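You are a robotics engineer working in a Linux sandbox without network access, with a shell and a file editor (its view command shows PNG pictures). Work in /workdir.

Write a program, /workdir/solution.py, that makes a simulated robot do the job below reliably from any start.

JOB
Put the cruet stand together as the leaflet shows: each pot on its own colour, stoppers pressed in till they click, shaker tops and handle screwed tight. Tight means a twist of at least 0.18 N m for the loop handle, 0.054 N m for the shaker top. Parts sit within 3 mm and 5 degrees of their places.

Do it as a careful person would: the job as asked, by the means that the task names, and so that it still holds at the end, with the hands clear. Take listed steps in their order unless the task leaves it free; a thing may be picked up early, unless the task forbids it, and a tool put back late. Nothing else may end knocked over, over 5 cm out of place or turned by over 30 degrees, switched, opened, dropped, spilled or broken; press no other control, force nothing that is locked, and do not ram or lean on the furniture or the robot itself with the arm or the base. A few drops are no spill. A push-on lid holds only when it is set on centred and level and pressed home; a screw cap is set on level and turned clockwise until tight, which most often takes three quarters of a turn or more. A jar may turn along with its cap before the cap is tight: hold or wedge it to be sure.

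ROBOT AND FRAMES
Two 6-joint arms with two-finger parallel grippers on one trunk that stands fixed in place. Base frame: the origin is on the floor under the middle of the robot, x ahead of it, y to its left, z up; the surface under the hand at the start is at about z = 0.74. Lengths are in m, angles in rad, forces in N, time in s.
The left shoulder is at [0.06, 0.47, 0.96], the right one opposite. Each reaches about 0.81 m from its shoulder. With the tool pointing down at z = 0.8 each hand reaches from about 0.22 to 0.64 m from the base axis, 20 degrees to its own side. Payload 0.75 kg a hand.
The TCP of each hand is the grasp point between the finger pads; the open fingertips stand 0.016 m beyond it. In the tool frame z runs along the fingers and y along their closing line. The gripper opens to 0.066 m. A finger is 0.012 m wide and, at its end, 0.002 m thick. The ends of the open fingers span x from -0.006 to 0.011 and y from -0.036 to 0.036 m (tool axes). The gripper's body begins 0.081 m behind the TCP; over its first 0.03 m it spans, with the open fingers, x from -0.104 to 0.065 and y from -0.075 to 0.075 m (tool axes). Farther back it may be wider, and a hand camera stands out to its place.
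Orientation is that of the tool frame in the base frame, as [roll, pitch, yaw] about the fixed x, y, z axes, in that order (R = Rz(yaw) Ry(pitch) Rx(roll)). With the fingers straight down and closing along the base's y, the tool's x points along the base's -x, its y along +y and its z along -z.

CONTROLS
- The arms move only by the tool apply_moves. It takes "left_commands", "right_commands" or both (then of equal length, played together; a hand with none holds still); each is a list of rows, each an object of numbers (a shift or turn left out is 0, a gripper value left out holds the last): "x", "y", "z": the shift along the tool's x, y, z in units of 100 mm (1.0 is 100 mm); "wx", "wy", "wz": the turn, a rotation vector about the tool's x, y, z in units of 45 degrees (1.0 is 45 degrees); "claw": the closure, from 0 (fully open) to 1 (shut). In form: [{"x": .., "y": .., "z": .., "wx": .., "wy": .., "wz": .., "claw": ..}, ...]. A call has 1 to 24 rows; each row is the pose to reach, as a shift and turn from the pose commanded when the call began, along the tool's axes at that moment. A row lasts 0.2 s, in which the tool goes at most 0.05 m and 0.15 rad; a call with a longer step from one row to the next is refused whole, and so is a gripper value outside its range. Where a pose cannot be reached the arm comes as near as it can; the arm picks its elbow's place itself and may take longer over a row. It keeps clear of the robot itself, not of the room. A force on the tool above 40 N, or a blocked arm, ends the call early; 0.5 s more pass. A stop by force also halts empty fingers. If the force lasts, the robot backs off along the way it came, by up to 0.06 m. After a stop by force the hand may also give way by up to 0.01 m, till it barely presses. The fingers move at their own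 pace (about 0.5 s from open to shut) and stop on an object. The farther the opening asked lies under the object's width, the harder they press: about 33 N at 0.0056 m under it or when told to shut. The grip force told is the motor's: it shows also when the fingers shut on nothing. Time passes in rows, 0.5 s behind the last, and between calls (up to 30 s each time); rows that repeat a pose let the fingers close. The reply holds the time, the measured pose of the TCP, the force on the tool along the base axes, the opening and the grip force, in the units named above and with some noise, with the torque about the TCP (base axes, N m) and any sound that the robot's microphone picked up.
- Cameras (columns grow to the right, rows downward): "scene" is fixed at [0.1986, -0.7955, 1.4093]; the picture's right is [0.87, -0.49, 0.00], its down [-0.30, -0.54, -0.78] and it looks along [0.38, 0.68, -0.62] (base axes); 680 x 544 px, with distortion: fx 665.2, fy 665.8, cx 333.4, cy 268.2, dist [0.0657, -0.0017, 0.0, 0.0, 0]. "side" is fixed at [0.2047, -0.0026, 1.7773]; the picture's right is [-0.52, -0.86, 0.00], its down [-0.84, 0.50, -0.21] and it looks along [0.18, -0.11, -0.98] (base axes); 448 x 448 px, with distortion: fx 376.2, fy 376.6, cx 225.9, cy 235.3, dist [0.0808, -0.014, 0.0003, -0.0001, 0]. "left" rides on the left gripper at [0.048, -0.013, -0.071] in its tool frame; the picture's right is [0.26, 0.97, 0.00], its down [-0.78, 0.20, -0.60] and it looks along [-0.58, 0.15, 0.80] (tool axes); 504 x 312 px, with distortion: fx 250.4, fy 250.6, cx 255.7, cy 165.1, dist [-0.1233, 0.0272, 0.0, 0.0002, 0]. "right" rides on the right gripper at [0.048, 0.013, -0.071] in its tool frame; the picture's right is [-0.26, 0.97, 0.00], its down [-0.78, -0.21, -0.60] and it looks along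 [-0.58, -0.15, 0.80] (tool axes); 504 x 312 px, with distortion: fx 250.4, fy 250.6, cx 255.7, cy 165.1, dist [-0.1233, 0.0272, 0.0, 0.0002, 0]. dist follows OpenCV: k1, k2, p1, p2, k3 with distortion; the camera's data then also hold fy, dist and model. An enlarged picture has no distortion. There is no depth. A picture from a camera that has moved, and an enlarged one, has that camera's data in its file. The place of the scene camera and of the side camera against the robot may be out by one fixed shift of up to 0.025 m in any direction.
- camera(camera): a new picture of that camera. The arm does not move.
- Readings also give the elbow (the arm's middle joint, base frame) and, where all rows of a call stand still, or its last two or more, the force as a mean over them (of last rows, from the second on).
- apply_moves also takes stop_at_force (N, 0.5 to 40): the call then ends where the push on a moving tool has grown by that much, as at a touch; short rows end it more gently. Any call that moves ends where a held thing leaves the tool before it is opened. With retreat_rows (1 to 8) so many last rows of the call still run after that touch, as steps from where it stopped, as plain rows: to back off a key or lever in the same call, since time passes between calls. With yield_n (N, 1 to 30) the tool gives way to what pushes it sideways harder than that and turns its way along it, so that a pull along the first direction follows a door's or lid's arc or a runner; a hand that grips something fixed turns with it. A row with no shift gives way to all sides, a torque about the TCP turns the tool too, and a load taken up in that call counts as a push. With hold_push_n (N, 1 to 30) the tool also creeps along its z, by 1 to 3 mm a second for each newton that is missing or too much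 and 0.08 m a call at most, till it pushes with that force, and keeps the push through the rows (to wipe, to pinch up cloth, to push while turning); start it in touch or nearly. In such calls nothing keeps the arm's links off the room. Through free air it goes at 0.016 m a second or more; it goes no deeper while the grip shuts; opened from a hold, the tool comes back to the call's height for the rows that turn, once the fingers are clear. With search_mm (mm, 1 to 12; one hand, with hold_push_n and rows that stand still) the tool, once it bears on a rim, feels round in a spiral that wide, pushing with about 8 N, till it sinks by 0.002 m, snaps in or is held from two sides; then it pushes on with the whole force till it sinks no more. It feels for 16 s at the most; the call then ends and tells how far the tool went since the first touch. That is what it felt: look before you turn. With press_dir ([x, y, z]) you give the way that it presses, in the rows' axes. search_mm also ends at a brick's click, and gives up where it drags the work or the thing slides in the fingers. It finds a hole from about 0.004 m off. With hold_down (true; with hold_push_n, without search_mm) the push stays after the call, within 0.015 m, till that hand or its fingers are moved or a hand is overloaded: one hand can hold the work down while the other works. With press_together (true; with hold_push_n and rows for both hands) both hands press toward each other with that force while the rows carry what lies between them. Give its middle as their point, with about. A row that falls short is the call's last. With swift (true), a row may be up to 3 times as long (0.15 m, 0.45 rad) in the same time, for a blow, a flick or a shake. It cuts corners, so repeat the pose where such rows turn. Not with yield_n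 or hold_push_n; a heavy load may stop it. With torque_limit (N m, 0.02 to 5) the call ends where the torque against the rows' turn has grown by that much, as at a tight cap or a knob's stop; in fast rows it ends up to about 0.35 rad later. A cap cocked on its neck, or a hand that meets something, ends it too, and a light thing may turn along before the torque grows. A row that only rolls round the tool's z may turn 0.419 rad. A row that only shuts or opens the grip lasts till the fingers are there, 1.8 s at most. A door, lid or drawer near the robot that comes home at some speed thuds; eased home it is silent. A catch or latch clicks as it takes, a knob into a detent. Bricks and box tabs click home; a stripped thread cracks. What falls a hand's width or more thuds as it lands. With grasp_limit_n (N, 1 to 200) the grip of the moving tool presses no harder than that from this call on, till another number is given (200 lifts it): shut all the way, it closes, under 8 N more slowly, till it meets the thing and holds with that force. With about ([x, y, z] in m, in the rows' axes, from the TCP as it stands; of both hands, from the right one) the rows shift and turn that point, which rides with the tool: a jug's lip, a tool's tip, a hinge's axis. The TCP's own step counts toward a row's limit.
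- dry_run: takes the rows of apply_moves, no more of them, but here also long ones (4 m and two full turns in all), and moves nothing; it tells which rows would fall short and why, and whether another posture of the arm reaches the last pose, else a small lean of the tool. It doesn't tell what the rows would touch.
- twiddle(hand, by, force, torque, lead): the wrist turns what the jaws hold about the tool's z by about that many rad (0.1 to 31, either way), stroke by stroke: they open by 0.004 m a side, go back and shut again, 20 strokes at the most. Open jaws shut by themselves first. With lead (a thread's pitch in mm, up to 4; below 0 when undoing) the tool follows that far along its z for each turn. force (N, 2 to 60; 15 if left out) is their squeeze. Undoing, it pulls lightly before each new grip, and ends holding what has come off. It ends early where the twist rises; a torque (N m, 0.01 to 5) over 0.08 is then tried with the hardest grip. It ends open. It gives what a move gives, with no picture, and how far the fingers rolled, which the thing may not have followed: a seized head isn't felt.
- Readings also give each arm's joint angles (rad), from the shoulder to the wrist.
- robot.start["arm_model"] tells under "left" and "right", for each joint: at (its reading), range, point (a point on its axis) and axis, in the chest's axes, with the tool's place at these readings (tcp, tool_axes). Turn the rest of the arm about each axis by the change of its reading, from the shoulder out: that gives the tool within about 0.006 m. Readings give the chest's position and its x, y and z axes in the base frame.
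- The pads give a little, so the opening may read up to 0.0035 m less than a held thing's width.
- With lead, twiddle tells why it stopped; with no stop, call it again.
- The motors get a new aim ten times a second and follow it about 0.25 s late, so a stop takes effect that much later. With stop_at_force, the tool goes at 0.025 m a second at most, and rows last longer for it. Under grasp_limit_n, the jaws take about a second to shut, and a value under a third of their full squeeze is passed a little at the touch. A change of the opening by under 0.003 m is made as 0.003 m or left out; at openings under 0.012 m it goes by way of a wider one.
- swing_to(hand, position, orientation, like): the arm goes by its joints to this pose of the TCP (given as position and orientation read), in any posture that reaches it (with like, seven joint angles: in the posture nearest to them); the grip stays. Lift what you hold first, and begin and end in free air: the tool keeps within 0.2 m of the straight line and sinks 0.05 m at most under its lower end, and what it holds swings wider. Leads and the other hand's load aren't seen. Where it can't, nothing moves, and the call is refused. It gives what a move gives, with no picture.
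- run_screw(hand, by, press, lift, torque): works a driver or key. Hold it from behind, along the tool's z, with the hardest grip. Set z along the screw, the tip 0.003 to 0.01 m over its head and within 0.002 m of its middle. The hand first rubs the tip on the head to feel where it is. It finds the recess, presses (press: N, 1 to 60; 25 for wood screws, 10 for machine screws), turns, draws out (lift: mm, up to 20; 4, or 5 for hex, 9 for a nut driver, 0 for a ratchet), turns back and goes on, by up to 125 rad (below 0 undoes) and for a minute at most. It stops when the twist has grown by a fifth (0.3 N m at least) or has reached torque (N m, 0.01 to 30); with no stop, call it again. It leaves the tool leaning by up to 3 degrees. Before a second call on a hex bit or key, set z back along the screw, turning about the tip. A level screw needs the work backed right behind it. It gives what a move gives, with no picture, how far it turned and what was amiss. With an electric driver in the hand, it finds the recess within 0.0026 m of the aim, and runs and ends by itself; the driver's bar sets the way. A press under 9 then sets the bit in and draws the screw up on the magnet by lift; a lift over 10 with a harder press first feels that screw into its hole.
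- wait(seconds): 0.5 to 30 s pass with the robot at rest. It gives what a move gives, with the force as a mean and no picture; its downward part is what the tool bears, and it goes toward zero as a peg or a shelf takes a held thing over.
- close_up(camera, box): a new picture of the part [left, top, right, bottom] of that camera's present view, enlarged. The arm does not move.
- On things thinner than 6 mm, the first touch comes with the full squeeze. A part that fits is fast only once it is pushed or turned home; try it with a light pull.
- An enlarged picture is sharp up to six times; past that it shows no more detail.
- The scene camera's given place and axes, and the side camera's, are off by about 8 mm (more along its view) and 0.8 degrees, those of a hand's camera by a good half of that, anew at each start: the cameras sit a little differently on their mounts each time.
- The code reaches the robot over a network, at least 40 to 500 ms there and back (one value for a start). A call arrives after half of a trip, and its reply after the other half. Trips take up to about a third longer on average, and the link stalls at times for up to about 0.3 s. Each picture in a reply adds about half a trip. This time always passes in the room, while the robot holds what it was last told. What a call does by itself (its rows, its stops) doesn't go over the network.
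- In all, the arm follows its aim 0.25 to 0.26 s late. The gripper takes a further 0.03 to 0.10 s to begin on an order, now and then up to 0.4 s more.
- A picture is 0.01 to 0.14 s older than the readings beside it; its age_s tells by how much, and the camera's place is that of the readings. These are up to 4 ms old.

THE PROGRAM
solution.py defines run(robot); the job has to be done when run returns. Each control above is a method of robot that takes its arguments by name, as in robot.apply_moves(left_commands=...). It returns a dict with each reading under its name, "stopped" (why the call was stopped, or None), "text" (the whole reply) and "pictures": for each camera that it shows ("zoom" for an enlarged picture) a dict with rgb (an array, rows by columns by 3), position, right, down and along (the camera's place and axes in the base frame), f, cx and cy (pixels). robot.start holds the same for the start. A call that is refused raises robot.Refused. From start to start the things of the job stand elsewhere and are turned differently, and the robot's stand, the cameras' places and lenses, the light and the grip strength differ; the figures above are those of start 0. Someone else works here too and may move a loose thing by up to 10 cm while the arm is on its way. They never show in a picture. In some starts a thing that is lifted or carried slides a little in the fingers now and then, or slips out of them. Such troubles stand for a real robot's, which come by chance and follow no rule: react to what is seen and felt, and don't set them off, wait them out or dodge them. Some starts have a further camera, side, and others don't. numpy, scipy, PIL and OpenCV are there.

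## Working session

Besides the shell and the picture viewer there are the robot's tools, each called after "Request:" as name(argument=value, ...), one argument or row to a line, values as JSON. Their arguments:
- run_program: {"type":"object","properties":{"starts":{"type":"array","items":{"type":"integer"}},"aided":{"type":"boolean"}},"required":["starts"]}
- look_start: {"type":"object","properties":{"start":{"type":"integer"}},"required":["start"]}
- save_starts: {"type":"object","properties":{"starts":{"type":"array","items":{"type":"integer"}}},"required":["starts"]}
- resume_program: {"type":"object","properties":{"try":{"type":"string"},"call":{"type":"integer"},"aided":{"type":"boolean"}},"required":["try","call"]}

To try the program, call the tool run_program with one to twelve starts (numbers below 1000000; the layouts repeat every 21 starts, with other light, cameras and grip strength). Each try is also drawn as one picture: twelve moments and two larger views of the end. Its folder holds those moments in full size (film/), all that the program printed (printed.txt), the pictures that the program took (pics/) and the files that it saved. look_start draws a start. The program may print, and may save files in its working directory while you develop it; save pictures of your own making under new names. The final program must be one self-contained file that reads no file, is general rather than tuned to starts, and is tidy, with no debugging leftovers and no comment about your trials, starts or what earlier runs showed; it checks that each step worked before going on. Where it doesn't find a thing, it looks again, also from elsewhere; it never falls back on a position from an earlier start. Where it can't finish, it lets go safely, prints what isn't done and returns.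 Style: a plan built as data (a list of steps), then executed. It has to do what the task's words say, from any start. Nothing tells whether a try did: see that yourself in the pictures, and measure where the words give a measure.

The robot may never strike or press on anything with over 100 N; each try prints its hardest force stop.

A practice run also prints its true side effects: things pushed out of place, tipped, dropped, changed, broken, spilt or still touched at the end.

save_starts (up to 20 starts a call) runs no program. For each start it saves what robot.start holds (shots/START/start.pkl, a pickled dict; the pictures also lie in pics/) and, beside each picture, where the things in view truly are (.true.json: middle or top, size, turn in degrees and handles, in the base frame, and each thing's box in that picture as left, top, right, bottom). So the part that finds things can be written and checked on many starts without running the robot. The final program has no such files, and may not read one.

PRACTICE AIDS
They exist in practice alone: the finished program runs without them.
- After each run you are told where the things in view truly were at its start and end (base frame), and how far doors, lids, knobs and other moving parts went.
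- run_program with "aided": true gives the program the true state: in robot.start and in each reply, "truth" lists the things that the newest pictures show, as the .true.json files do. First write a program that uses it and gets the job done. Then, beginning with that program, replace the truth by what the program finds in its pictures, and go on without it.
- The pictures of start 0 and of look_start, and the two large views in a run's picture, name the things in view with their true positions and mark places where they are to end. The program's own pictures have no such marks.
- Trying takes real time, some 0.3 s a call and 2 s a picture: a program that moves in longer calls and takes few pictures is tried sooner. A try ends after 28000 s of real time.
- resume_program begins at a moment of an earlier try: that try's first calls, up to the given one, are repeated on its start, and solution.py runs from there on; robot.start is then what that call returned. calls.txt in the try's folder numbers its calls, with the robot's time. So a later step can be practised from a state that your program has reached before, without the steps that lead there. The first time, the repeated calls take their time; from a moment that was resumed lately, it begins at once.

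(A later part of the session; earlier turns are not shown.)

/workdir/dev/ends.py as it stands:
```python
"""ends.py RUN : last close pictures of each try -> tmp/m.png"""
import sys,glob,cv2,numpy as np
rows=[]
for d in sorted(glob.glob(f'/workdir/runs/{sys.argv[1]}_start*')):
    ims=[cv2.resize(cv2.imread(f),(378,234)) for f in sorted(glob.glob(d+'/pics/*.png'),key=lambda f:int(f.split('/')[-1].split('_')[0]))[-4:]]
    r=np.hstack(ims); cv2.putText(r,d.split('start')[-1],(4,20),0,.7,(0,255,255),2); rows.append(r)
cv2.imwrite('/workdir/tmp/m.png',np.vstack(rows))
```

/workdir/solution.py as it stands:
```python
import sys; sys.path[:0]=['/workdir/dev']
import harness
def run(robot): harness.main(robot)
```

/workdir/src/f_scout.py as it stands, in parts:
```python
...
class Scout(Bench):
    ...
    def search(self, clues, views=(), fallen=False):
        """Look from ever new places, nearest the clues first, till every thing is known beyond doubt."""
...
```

Request:
run_program(
  starts=[226,228,229,218,211,227],
)

```text
start 226: the program ran to its end; ended at 1494 s after 1189 calls; force stops 0; side effects: none; picture: runs/039_start226/film.png
truly, at the start (base frame, m): cruet base middle [0.604, 0.118, 0.777], turned 88.0 degrees; spacer collar middle [0.407, 0.144, 0.755], turned 105.0 degrees; ring gallery middle [0.619, 0.351, 0.75], turned -91.0 degrees; oil cruet middle [0.409, -0.101, 0.794], turned -56.0 degrees; vinegar cruet middle [0.582, -0.16, 0.794], turned -157.0 degrees; sauce cruet middle [0.486, -0.046, 0.794], turned -142.0 degrees; salt shaker middle [0.336, -0.004, 0.77], turned -29.0 degrees; mustard crock middle [0.425, 0.027, 0.766], turned -29.0 degrees; mustard liner middle [0.655, -0.099, 0.765], turned 27.0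 degrees; mustard lid middle [0.276, 0.122, 0.753], turned 80.0 degrees; pepper shaker middle [0.385, -0.177, 0.77], turned -155.0 degrees; loop handle middle [0.299, 0.355, 0.748], turned 151.0 degrees; oil stopper middle [0.451, 0.127, 0.75], turned 164.0 degrees; vinegar stopper middle [0.466, 0.307, 0.75], turned 115.0 degrees; sauce stopper middle [0.396, 0.325, 0.75], turned 159.0 degrees; shaker top middle [0.305, -0.072, 0.75], turned -120.0 degrees
truly, at the end (base frame, m): cruet base middle [0.504, 0.197, 0.777], turned 130.0 degrees; spacer collar middle [0.505, 0.197, 0.767], turned 75.0 degrees; ring gallery middle [0.504, 0.196, 0.792], turned 130.0 degrees; oil cruet middle [0.515, 0.142, 0.806], turned 29.0 degrees; vinegar cruet middle [0.461, 0.161, 0.806], turned -103.0 degrees; sauce cruet middle [0.452, 0.216, 0.806], turned 146.0 degrees; salt shaker middle [0.556, 0.178, 0.782], turned -108.0 degrees; mustard crock middle [0.548, 0.233, 0.778], turned -7.0 degrees; mustard liner middle [0.547, 0.232, 0.787], turned 150.0 degrees; mustard lid middle [0.548, 0.232, 0.819], turned 94.0 degrees; pepper shaker middle [0.494, 0.253, 0.782], turned 163.0 degrees; loop handle middle [0.504, 0.197, 0.874], turned -24.0 degrees; oil stopper middle [0.515, 0.142, 0.867], turned 13.0 degrees; vinegar stopper middle [0.461, 0.161, 0.867], turned -161.0 degrees; sauce stopper middle [0.452, 0.216, 0.867], turned 74.0 degrees; shaker top middle [0.494, 0.253, 0.814], turned 29.0 degrees
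At "station base": the oil stopper is not where it was expected.
DONE calls 1189 clock 1494 real 2426 cpu 141 rss 556

start 228: the program ran to its end; ended at 1956 s after 1168 calls; force stops 0; side effects: none; picture: runs/039_start228/film.png
truly, at the start (base frame, m): cruet base middle [0.464, -0.059, 0.777], turned -2.0 degrees; spacer collar middle [0.59, -0.106, 0.755], turned -57.0 degrees; ring gallery middle [0.569, 0.214, 0.75], turned -98.0 degrees; oil cruet middle [0.588, 0.087, 0.794], turned 111.0 degrees; vinegar cruet middle [0.573, -0.216, 0.794], turned 132.0 degrees; sauce cruet middle [0.49, -0.231, 0.794], turned 163.0 degrees; salt shaker middle [0.518, -0.299, 0.77], turned -93.0 degrees; mustard crock middle [0.303, -0.128, 0.766], turned -50.0 degrees; mustard liner middle [0.643, -0.202, 0.765], turned -30.0 degrees; mustard lid middle [0.409, -0.251, 0.753], turned 88.0 degrees; pepper shaker middle [0.285, -0.208, 0.77], turned 53.0 degrees; loop handle middle [0.395, 0.238, 0.753], turned 95.0 degrees; oil stopper middle [0.404, 0.115, 0.75], turned -166.0 degrees; vinegar stopper middle [0.335, 0.312, 0.75], turned 97.0 degrees; sauce stopper middle [0.264, 0.265, 0.75], turned -18.0 degrees; shaker top middle [0.271, 0.154, 0.75], turned 167.0 degrees
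truly, at the end (base frame, m): cruet base middle [0.438, -0.095, 0.777], turned 6.0 degrees; spacer collar middle [0.438, -0.095, 0.767], turned -132.0 degrees; ring gallery middle [0.438, -0.093, 0.792], turned 6.0 degrees; oil cruet middle [0.386, -0.072, 0.806], turned 33.0 degrees; vinegar cruet middle [0.432, -0.039, 0.806], turned 151.0 degrees; sauce cruet middle [0.483, -0.062, 0.806], turned 170.0 degrees; salt shaker middle [0.392, -0.129, 0.782], turned -67.0 degrees; mustard crock middle [0.444, -0.151, 0.778], turned -84.0 degrees; mustard liner middle [0.444, -0.15, 0.787], turned -51.0 degrees; mustard lid middle [0.443, -0.151, 0.819], turned 105.0 degrees; pepper shaker middle [0.489, -0.118, 0.782], turned -144.0 degrees; loop handle middle [0.438, -0.095, 0.874], turned 30.0 degrees; oil stopper middle [0.386, -0.072, 0.867], turned 80.0 degrees; vinegar stopper middle [0.432, -0.039, 0.867], turned 172.0 degrees; sauce stopper middle [0.483, -0.062, 0.867], turned 168.0 degrees; shaker top middle [0.489, -0.118, 0.814], turned -79.0 degrees
At "fit collar": the collar is not where it was expected.
DONE calls 1168 clock 1956 real 3056 cpu 158 rss 617

start 229: the program ran to its end; ended at 2336 s after 1408 calls; force stops 0; side effects: none; picture: runs/039_start229/film.png
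truly, at the start (base frame, m): cruet base middle [0.554, 0.057, 0.777], turned 25.0 degrees; spacer collar middle [0.332, 0.078, 0.755], turned 121.0 degrees; ring gallery middle [0.483, 0.275, 0.75], turned 93.0 degrees; oil cruet middle [0.645, -0.165, 0.794], turned -170.0 degrees; vinegar cruet middle [0.436, -0.249, 0.794], turned -127.0 degrees; sauce cruet middle [0.508, -0.262, 0.794], turned 119.0 degrees; salt shaker middle [0.358, -0.245, 0.77], turned -1.0 degrees; mustard crock middle [0.615, -0.273, 0.766], turned 121.0 degrees; mustard liner middle [0.341, -0.173, 0.765], turned -94.0 degrees; mustard lid middle [0.636, -0.092, 0.753], turned -172.0 degrees; pepper shaker middle [0.557, -0.118, 0.77], turned -43.0 degrees; loop handle middle [0.407, -0.029, 0.748], turned 110.0 degrees; oil stopper middle [0.343, 0.181, 0.76], turned 11.0 degrees; vinegar stopper middle [0.342, 0.021, 0.75], turned 117.0 degrees; sauce stopper middle [0.439, -0.133, 0.75], turned 157.0 degrees; shaker top middle [0.276, -0.092, 0.75], turned -102.0 degrees
truly, at the end (base frame, m): cruet base middle [0.381, 0.058, 0.777], turned 66.0 degrees; spacer collar middle [0.381, 0.058, 0.767], turned 129.0 degrees; ring gallery middle [0.379, 0.059, 0.792], turned 67.0 degrees; oil cruet middle [0.335, 0.025, 0.806], turned -70.0 degrees; vinegar cruet middle [0.329, 0.081, 0.806], turned -148.0 degrees; sauce cruet middle [0.374, 0.114, 0.806], turned -170.0 degrees; salt shaker middle [0.386, 0.003, 0.782], turned 130.0 degrees; mustard crock middle [0.432, 0.036, 0.778], turned 147.0 degrees; mustard liner middle [0.432, 0.037, 0.787], turned -137.0 degrees; mustard lid middle [0.432, 0.038, 0.819], turned -107.0 degrees; pepper shaker middle [0.425, 0.091, 0.782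], turned 27.0 degrees; loop handle middle [0.381, 0.058, 0.874], turned 166.0 degrees; oil stopper middle [0.335, 0.025, 0.867], turned 114.0 degrees; vinegar stopper middle [0.329, 0.081, 0.867], turned 72.0 degrees; sauce stopper middle [0.374, 0.114, 0.867], turned -80.0 degrees; shaker top middle [0.386, 0.003, 0.814], turned -103.0 degrees
At "station base": the vinegar stopper is not where it was expected.
At "fit gallery": the gallery is not where it was expected.
At "fit oil stopper": the fingers do not get round the oil stopper.
At "screw first top": the first top is not where it was expected.
DONE calls 1408 clock 2336 real 3455 cpu 185 rss 599

start 218: the program ran to its end; ended at 2066 s after 1232 calls; force stops 0; side effects: none; picture: runs/039_start218/film.png
truly, at the start (base frame, m): cruet base middle [0.586, 0.0, 0.777], turned -21.0 degrees; spacer collar middle [0.397, -0.167, 0.755], turned -126.0 degrees; ring gallery middle [0.559, 0.221, 0.75], turned 1.0 degrees; oil cruet middle [0.354, -0.033, 0.794], turned -146.0 degrees; vinegar cruet middle [0.719, -0.308, 0.794], turned -65.0 degrees; sauce cruet middle [0.638, -0.158, 0.794], turned 10.0 degrees; salt shaker middle [0.474, -0.181, 0.77], turned 119.0 degrees; mustard crock middle [0.403, -0.229, 0.766], turned -36.0 degrees; mustard liner middle [0.329, -0.131, 0.765], turned 17.0 degrees; mustard lid middle [0.545, -0.314, 0.753], turned 125.0 degrees; pepper shaker middle [0.574, -0.197, 0.77], turned -26.0 degrees; loop handle middle [0.302, 0.111, 0.747], turned 138.0 degrees; oil stopper middle [0.396, 0.323, 0.75], turned 90.0 degrees; vinegar stopper middle [0.432, 0.321, 0.75], turned 153.0 degrees; sauce stopper middle [0.382, 0.064, 0.753], turned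 -125.0 degrees; shaker top middle [0.318, 0.192, 0.75], turned -53.0 degrees
truly, at the end (base frame, m): cruet base middle [0.386, -0.07, 0.777], turned 0.0 degrees; spacer collar middle [0.386, -0.071, 0.767], turned -25.0 degrees; ring gallery middle [0.386, -0.068, 0.792], turned 0.0 degrees; oil cruet middle [0.337, -0.041, 0.806], turned -149.0 degrees; vinegar cruet middle [0.386, -0.014, 0.806], turned -6.0 degrees; sauce cruet middle [0.434, -0.042, 0.806], turned 56.0 degrees; salt shaker middle [0.337, -0.097, 0.782], turned 136.0 degrees; mustard crock middle [0.386, -0.126, 0.778], turned -44.0 degrees; mustard liner middle [0.386, -0.125, 0.787], turned 7.0 degrees; mustard lid middle [0.386, -0.125, 0.819], turned 151.0 degrees; pepper shaker middle [0.433, -0.099, 0.782], turned -56.0 degrees; loop handle middle [0.386, -0.07, 0.874], turned -17.0 degrees; oil stopper middle [0.337, -0.041, 0.867], turned 65.0 degrees; vinegar stopper middle [0.386, -0.014, 0.867], turned 76.0 degrees; sauce stopper middle [0.434, -0.042, 0.867], turned 71.0 degrees; shaker top middle [0.433, -0.099, 0.814], turned 10.0 degrees
DONE calls 1232 clock 2066 real 3151 cpu 181 rss 614

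start 211: the program ran to its end; ended at 1668 s after 1211 calls; force stops 0; side effects: none; picture: runs/039_start211/film.png
truly, at the start (base frame, m): cruet base middle [0.552, -0.024, 0.777], turned -75.0 degrees; spacer collar middle [0.455, 0.113, 0.755], turned -2.0 degrees; ring gallery middle [0.659, 0.179, 0.75], turned -90.0 degrees; oil cruet middle [0.499, -0.181, 0.794], turned 132.0 degrees; vinegar cruet middle [0.605, -0.198, 0.794], turned 43.0 degrees; sauce cruet middle [0.53, -0.259, 0.794], turned 140.0 degrees; salt shaker middle [0.401, -0.268, 0.77], turned 61.0 degrees; mustard crock middle [0.412, -0.132, 0.766], turned -5.0 degrees; mustard liner middle [0.351, -0.201, 0.765], turned 72.0 degrees; mustard lid middle [0.485, -0.336, 0.753], turned 170.0 degrees; pepper shaker middle [0.637, -0.286, 0.77], turned 17.0 degrees; loop handle middle [0.356, 0.114, 0.75], turned 6.0 degrees; oil stopper middle [0.441, 0.231, 0.75], turned -157.0 degrees; vinegar stopper middle [0.305, 0.086, 0.75], turned -111.0 degrees; sauce stopper middle [0.54, 0.258, 0.75], turned -13.0 degrees; shaker top middle [0.357, -0.121, 0.75], turned 92.0 degrees
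truly, at the end (base frame, m): cruet base middle [0.488, -0.133, 0.777], turned -46.0 degrees; spacer collar middle [0.487, -0.132, 0.767], turned -42.0 degrees; ring gallery middle [0.488, -0.132, 0.792], turned -47.0 degrees; oil cruet middle [0.474, -0.078, 0.806], turned 107.0 degrees; vinegar cruet middle [0.528, -0.094, 0.806], turned 58.0 degrees; sauce cruet middle [0.541, -0.149, 0.806], turned 145.0 degrees; salt shaker middle [0.434, -0.117, 0.782], turned 6.0 degrees; mustard crock middle [0.447, -0.171, 0.778], turned -110.0 degrees; mustard liner middle [0.447, -0.171, 0.787], turned 67.0 degrees; mustard lid middle [0.446, -0.17, 0.819], turned -175.0 degrees; pepper shaker middle [0.501, -0.188, 0.782], turned -7.0 degrees; loop handle middle [0.488, -0.132, 0.874], turned 158.0 degrees; oil stopper middle [0.474, -0.078, 0.867], turned -89.0 degrees; vinegar stopper middle [0.528, -0.094, 0.867], turned 84.0 degrees; sauce stopper middle [0.541, -0.149, 0.867], turned 157.0 degrees; shaker top middle [0.501, -0.188, 0.814], turned -150.0 degrees
DONE calls 1211 clock 1668 real 2709 cpu 199 rss 628

start 227: the program ran to its end; ended at 1945 s after 1167 calls; force stops 0; side effects: none; picture: runs/039_start227/film.png
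truly, at the start (base frame, m): cruet base middle [0.576, -0.017, 0.777], turned -97.0 degrees; spacer collar middle [0.677, 0.177, 0.755], turned -46.0 degrees; ring gallery middle [0.554, 0.184, 0.75], turned -100.0 degrees; oil cruet middle [0.688, -0.183, 0.794], turned -170.0 degrees; vinegar cruet middle [0.57, -0.236, 0.794], turned 90.0 degrees; sauce cruet middle [0.585, -0.316, 0.794], turned 23.0 degrees; salt shaker middle [0.4, -0.225, 0.77], turned 51.0 degrees; mustard crock middle [0.587, -0.163, 0.766], turned 78.0 degrees; mustard liner middle [0.329, -0.132, 0.765], turned 40.0 degrees; mustard lid middle [0.5, -0.233, 0.753], turned -14.0 degrees; pepper shaker middle [0.711, -0.339, 0.77], turned 14.0 degrees; loop handle middle [0.339, 0.182, 0.752], turned 154.0 degrees; oil stopper middle [0.426, 0.299, 0.75], turned -166.0 degrees; vinegar stopper middle [0.393, 0.031, 0.75], turned 156.0 degrees; sauce stopper middle [0.392, -0.153, 0.75], turned -137.0 degrees; shaker top middle [0.338, -0.029, 0.75], turned -108.0 degrees
truly, at the end (base frame, m): cruet base middle [0.45, -0.114, 0.777], turned -114.0 degrees; spacer collar middle [0.451, -0.113, 0.767], turned -75.0 degrees; ring gallery middle [0.452, -0.113, 0.792], turned -115.0 degrees; oil cruet middle [0.495, -0.08, 0.806], turned -94.0 degrees; vinegar cruet middle [0.502, -0.136, 0.806], turned 109.0 degrees; sauce cruet middle [0.456, -0.168, 0.806], turned 39.0 degrees; salt shaker middle [0.445, -0.058, 0.782], turned -59.0 degrees; mustard crock middle [0.4, -0.09, 0.778], turned -2.0 degrees; mustard liner middle [0.4, -0.089, 0.787], turned 33.0 degrees; mustard lid middle [0.399, -0.089, 0.819], turned 36.0 degrees; pepper shaker middle [0.404, -0.146, 0.782], turned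 -52.0 degrees; loop handle middle [0.45, -0.113, 0.874], turned -36.0 degrees; oil stopper middle [0.495, -0.08, 0.867], turned 125.0 degrees; vinegar stopper middle [0.502, -0.136, 0.867], turned 128.0 degrees; sauce stopper middle [0.456, -0.168, 0.867], turned 143.0 degrees; shaker top middle [0.445, -0.058, 0.814], turned 20.0 degrees
DONE calls 1167 clock 1945 real 3077 cpu 155 rss 592
```

```bash
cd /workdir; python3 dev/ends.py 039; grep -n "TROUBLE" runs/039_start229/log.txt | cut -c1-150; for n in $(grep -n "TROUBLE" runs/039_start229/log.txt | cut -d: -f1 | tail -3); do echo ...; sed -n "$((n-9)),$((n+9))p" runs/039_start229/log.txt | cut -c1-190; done
```

```text
44:[161 347] TROUBLE Lost('the vinegar stopper is not where it was expected') 
110:[304 602] TROUBLE Lost('the gallery is not where it was expected') 
208:[538 979] TROUBLE Trouble('the fingers do not get round the oil stopper') 
357:[881 1504] TROUBLE Lost('the first top is not where it was expected') 
...
[293 584] measure collar sup 0.65 share 0.87  [0.25 0.53 0.51] [ 0.25  0.38 -1.18]
[293 584] sits collar [0.14 0.58 0.51] 0.5
[293 584] == fit gallery
[293 584] plan gallery direct 0.3 pick 0.1 put 0.1
[297 591]     far 0.53 after 0.53
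[297 591] measure gallery sup 0.53 share 0.71  [-0.53 -0.71 -0.07] [-0.06  0.08  0.13]
[299 594] review
[302 598] take gallery left miss [ 0.4 -1.1  0.5] gap 21.4 of 37 at [ 0.87 -1.44  8.6 ] tilt 0 q [-25.  40.  90.  -0.  50.   2.] [-5.2  2.4  2. ]
[304 602]     STOPPED left stopped in row 5 (left hand): the held thing left the tool; the commanded pose is now the measured one [ 0.5 -0.2 -1.7]
[304 602] TROUBLE Lost('the gallery is not where it was expected') 
[308 607] search 0 missing ['gallery'] doubtful []
[320 622]   found gallery 0.57 [485.58 277.43 750.  ] 0
[320 622] search 1 missing [] doubtful []
[320 622] plan gallery direct 0.4 pick 0.1 put 0.2
[324 631]     far 0.61 after 0.61
[324 631] measure gallery sup 0.61 share 0.68  [-0.14  1.42 -0.43] [ 0.06 -0.08 -0.09]
[326 633] review
[330 639] take gallery left miss [-0.71 -0.17  0.4 ] gap 20.7 of 37 at [ 1.99 -0.93  8.49] tilt 0 q [-24.  39.  92.   0.  49. -76.] [ 1.4 -0.5  3.3]
[334 645] in_hand gallery sup 0.63 share 0.53 [ 0.61  0.07 -0.25] [-0.16 -0.04 -0.2 ]
...
[511 934] review rest 0.81/0.8
[514 939] take oil stopper left miss [ 0.27 -0.67 -0.32] gap 33.7 of 51 at [ 1.57  0.54 14.82] tilt 90 q [-32.  46.  86. -28.  79. 143.] [-0.5  1.7  1.6]
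[519 950] in_hand oil stopper sup 0.84 share 0.77 [ 0.41 -0.03  0.85] [0.67 0.11 0.17]
[519 950]     bias left [-0.62 -0.13]
[527 961] measure oil stopper sup 0.79 share 1.00  [ 0.14  0.23 -0.43] [-0.   -0.14 -0.09]
[527 961] plan oil stopper direct 1.1 pick 0.2 put 0.1
[531 970] measure oil stopper sup 0.77 share 1.00  [-2.15 -2.28  1.12] [ 0.67  0.04 -0.09]
[533 972] review
[537 978] miss [-4.24 -2.3  -2.39] [-1.4  7.3 13.2]
[538 979] TROUBLE Trouble('the fingers do not get round the oil stopper') 
[542 984] plan oil stopper direct 3.9 pick 0.2 put 0.1
[546 991]     far 0.69 after 0.69
[546 991] measure oil stopper sup 0.69 share 1.00  [-0.05  0.   -0.75] [ 0.04 -0.85 -0.04]
[548 993] review
[553 1000] take oil stopper left miss [-1.4  -1.6  -0.59] gap 18.4 of 36 at [ 1.75 -0.28  9.67] tilt 80 q [-33.  46.  79. -13.  49.  64.] [-5.3  4.9  5.8]
[558 1011] in_hand oil stopper sup 0.73 share 0.71 [ 0.47 -3.52 -1.26] [ 2.97 -0.21 -0.06]
[558 1011]     bias left [-0.6  -0.27]
[558 1011] peephole [20.  0.  0.] 0.72 from 0.62
[561 1014] measure oil cruet sup 0.73 share 0.78  [-0.62  1.27 -0.02] [0.09 0.11 0.05]
...
[826 1425] stroke gap 34.3 push 8.0 [-0.51  0.56 -0.2 ] [ 2.4  4.  12.3]
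[833 1436]    idle 0.04 [0.04 0.   0.03 0.01 0.03 0.05 0.05] [-1.13  0.17 -1.11] [ 1.4  0.7 13.5] gap 34.3
[840 1446] stroke gap 34.3 push 12.8 [-0.32 -0.02 -0.57] [ 0.3  2.4 15.2]
[847 1456]    idle 0.04 [ 0.02  0.04  0.    0.02 -0.01  0.01  0.06] [-0.74 -1.85 -1.82] [ 1.2  3.1 16.6] gap 34.3
[855 1467] stroke gap 34.3 push 11.4 [ 0.16 -0.18  0.02] [-2.3 -1.2 12.8]
[862 1478]    idle 0.04 [-0.01  0.    0.03  0.02  0.04  0.    0.  ] [-0.34 -1.31 -0.87] [ 1.1  2.3 15.6] gap 34.3
[872 1491] stroke gap 34.0 push 13.2 [ 0.56 -0.44  0.41] [ 3.5  5.5 14. ]
[878 1501]     STOPPED right stopped in row 3 (right hand): the held thing left the tool; the commanded pose is now the measured one [1.6 0.6 1.2]
[878 1501]    idle 0.04 [ 0.02  0.03  0.01  0.17  0.16 -0.05] [  7.52 -16.89 -10.96] [1.6 0.6 1.2] gap 0.0
[881 1504] TROUBLE Lost('the first top is not where it was expected') 
[895 1524] base 0.06 0.05 0.05 0.05 0.05 0.05 0.04 0.04
[895 1524] find_base 0.5767541966283128 [0.38 0.06 0.74] 155.99194995389965
[901 1536]     bare -44
[901 1536] inspect first top 0.56  [-2.41  3.39  0.72] [ 6.62 -0.73 -0.6 ]
[901 1536] sweep right [  54.99   56.3    43.28    0.     80.42 -145.01] -50.00831731522214
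[906 1549]     far 0.56 after 0.56
[906 1549]     bare -49
[906 1549] measure first top sup 0.56 share 1.00  [-0.07 -1.53  1.  ] [ 3.39  0.96 -0.65]
[917 1565] stroke gap 35.4 push 11.6 [ 1.16 -1.33 -1.11] [ 3.2  2.5 15.2]
```

View /workdir/tmp/m.png

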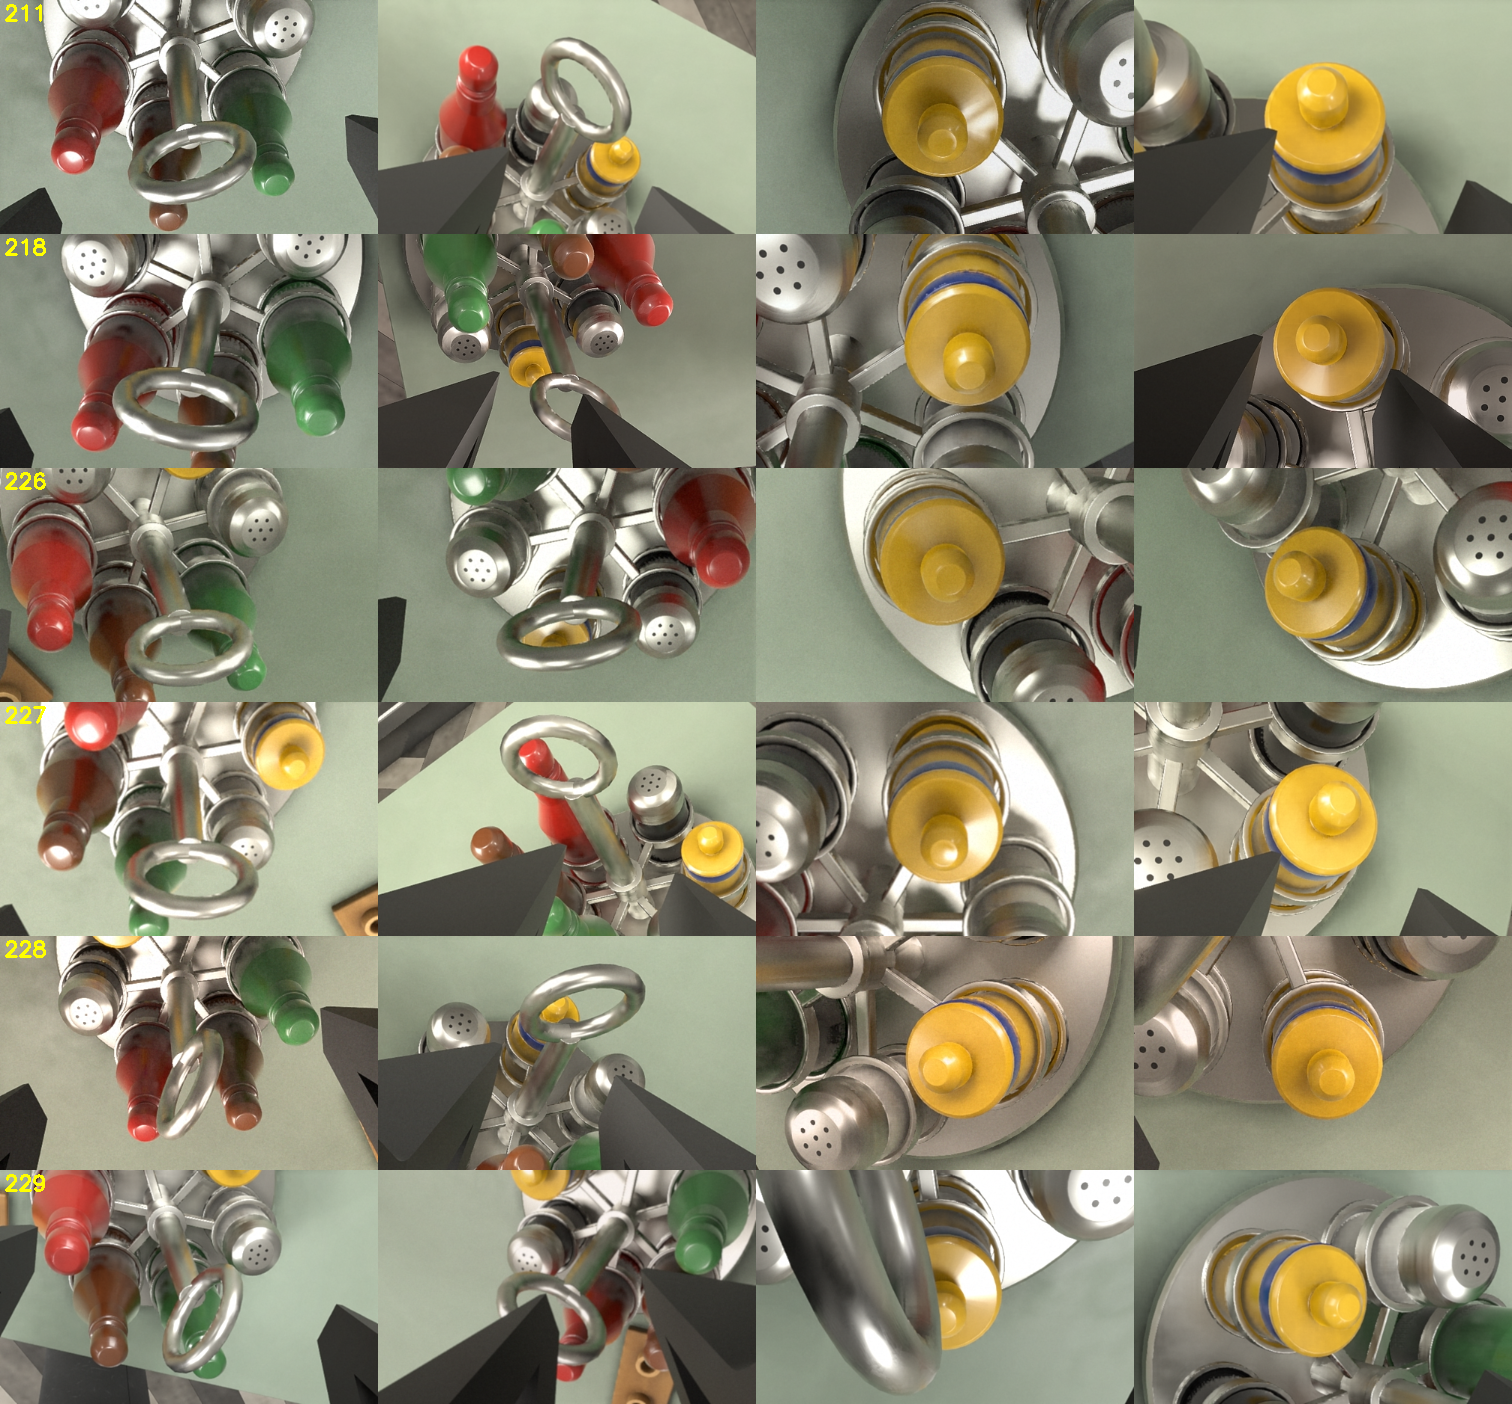

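```bash
cd /workdir; cat > dev/twists.py <<'EOF'
import sys,glob,re,numpy as np
for d in sorted(sum([glob.glob(f'/workdir/runs/{r}_start*') for r in sys.argv[1:]],[])):
    cur=None; out={}; ins={}; snaps=0
    for l in open(d+'/log.txt'):
        m=re.search(r'== (\w+) (.+)',l)
        if m: cur=m[2].strip() if m[1]=='screw' else None
        m=re.search(r'idle [-\d.]+ \[(.*?)\]',l)
        if m and cur: out.setdefault(cur,[]).extend(map(float,m[1].split()))
        m=re.search(r'inspect .+? ([\d.]+) P? ?\[(.*?)\]',l)
        if m and cur: ins[cur]=float(m[2].split()[2])
        snaps+='HEARD' in l and 'snap' in l
    print(d.split('/')[-1],'snaps',snaps,' | '.join('%s %.0f° last7 %.2f max %.2f free %.2f z%+.1f'%(k.split()[0],15*len(v),np.mean(v[-7:]),max(v[-7:]),np.median(v[:max(3,len(v)-9)]),ins.get(k,9)) for k,v in out.items()))
EOF
python3 dev/twists.py 038 039; sed -n 357,385p runs/039_start229/log.txt | cut -c1-170; grep -h "HEARD" runs/03[89]_start*/log.txt | sed 's/.*HEARD//' | sort | uniq -c
```

```text
038_start214 snaps 3 first 645° last7 0.10 max 0.19 free 0.01 z-0.3 | second 585° last7 0.09 max 0.17 free 0.02 z+0.5 | handle 1500° last7 0.14 max 0.49 free 0.02 z-0.9
038_start219 snaps 3 first 630° last7 0.09 max 0.27 free 0.04 z-1.2 | second 660° last7 0.10 max 0.27 free 0.02 z+0.2 | handle 1485° last7 0.08 max 0.30 free 0.04 z-0.7
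038_start220 snaps 3 first 615° last7 0.10 max 0.19 free 0.01 z-0.9 | second 615° last7 0.09 max 0.24 free 0.00 z-0.1 | handle 1515° last7 0.12 max 0.52 free 0.01 z-0.6
038_start222 snaps 3 first 615° last7 0.11 max 0.25 free 0.03 z-0.4 | second 645° last7 0.09 max 0.19 free 0.02 z-1.0 | handle 1485° last7 0.10 max 0.40 free 0.04 z-0.2
038_start224 snaps 3 first 630° last7 0.10 max 0.17 free 0.04 z+1.0 | second 615° last7 0.11 max 0.21 free 0.05 z-0.1 | handle 1500° last7 0.11 max 0.53 free 0.01 z+0.7
038_start225 snaps 3 first 630° last7 0.10 max 0.18 free 0.02 z+0.2 | second 630° last7 0.11 max 0.26 free 0.02 z-0.1 | handle 1485° last7 0.06 max 0.31 free 0.01 z+0.5
039_start211 snaps 3 first 480° last7 0.10 max 0.12 free 0.03 z+1.2 | second 645° last7 0.10 max 0.21 free 0.03 z-0.7 | handle 1500° last7 0.10 max 0.44 free 0.04 z+0.3
039_start218 snaps 3 first 630° last7 0.10 max 0.26 free 0.00 z+0.3 | second 630° last7 0.09 max 0.14 free 0.04 z+0.2 | handle 1485° last7 0.07 max 0.29 free 0.04 z-0.7
039_start226 snaps 3 first 585° last7 0.11 max 0.28 free -0.01 z-1.1 | second 585° last7 0.09 max 0.24 free 0.01 z-1.0 | handle 1500° last7 0.10 max 0.38 free 0.02 z-1.5
039_start227 snaps 3 first 615° last7 0.09 max 0.19 free 0.03 z+0.5 | second 600° last7 0.09 max 0.19 free 0.02 z-0.3 | handle 1485° last7 0.13 max 0.47 free 0.04 z-0.5
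039_start228 snaps 3 first 645° last7 0.10 max 0.16 free 0.00 z-0.4 | second 600° last7 0.11 max 0.23 free -0.01 z-0.1 | handle 1515° last7 0.16 max 0.57 free 0.04 z-0.6
039_start229 snaps 3 first 720° last7 0.18 max 0.27 free 0.02 z-0.1 | second 645° last7 0.10 max 0.21 free 0.00 z-0.0 | handle 1485° last7 0.08 max 0.41 free 0.03 z-0.2
[881 1504] TROUBLE Lost('the first top is not where it was expected') 
[895 1524] base 0.06 0.05 0.05 0.05 0.05 0.05 0.04 0.04
[895 1524] find_base 0.5767541966283128 [0.38 0.06 0.74] 155.99194995389965
[901 1536]     bare -44
[901 1536] inspect first top 0.56  [-2.41  3.39  0.72] [ 6.62 -0.73 -0.6 ]
[901 1536] sweep right [  54.99   56.3    43.28    0.     80.42 -145.01] -50.00831731522214
[906 1549]     far 0.56 after 0.56
[906 1549]     bare -49
[906 1549] measure first top sup 0.56 share 1.00  [-0.07 -1.53  1.  ] [ 3.39  0.96 -0.65]
[917 1565] stroke gap 35.4 push 11.6 [ 1.16 -1.33 -1.11] [ 3.2  2.5 15.2]
[924 1575]    idle 0.08 [0.14 0.21 0.17 0.21 0.27 0.11 0.16] [ 0.91 -2.31 -3.43] [-1.8 -3.1 13.2] gap 34.0
[933 1592]     bare -33
[933 1592] inspect first top 0.61  [ 0.21 -0.63 -0.07] [ 0.1  -0.07  2.55]
[933 1592] == fit second top
[933 1592] plan second top direct 2.2 pick 0.1 put 0.3
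[937 1602]     far 0.64 after 0.64
[937 1602] measure second top sup 0.64 share 1.00  [-0.9   1.26 -0.08] [ 0.06 -0.09  0.11]
[939 1605] review
[943 1611] take second top right miss [ 1.2  -0.05  0.8 ] gap 34.3 of 52 at [ 0.33  1.48 10.49] tilt 30 q [ 32.  33. 112.  23.  60.  26.] [ 1.3 -0.2  3.2]
[947 1618] in_hand second top sup 0.68 share 0.91 [-0.1  -0.44 -0.19] [-0.1  -0.59 -0.  ]
[947 1618]     slid sup 0.68 share 0.91 [-0.1  -0.44 -0.34] [-0.09 -0.59 -0.  ]
[947 1618]     bias right [ 1.43 -0.35]
[947 1618] peephole [-20.   -34.64   0.  ] 0.64 from 0.00
[950 1624]     far 0.63 after 0.63
[950 1624] measure pepper shaker sup 0.63 share 0.75  [-0.48  0.76 -0.06] [-0.45  0.03 -0.04]
[957 1633] probe [0. 0. 0.] from [0.34 0.24 3.98]
[959 1636]     push 3 [ 0.52 -0.79  0.26] [1.9 1.4 5.6]
[959 1636]   at [ 0.91 -0.54 -2.72] [1.9 1.4 5.6]
[960 1637]   down [1.4  1.27 0.19] [-6.8 -8.1  0.3]
     36  snap
```

```bash
cd /workdir; ls; wc -l solution.py src/*
```

```text
__pycache__
dev
pics
runs
shots
solution.py
src
start0
tmp
      3 solution.py
      0 src/__pycache__
    154 src/a_math.py
    193 src/b_arm.py
    187 src/c_shape.py
    379 src/d_view.py
    136 src/e_plan.py
    145 src/f_bench.py
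    394 src/f_scout.py
    493 src/g_hands.py
    390 src/h_job.py
   2474 total
```

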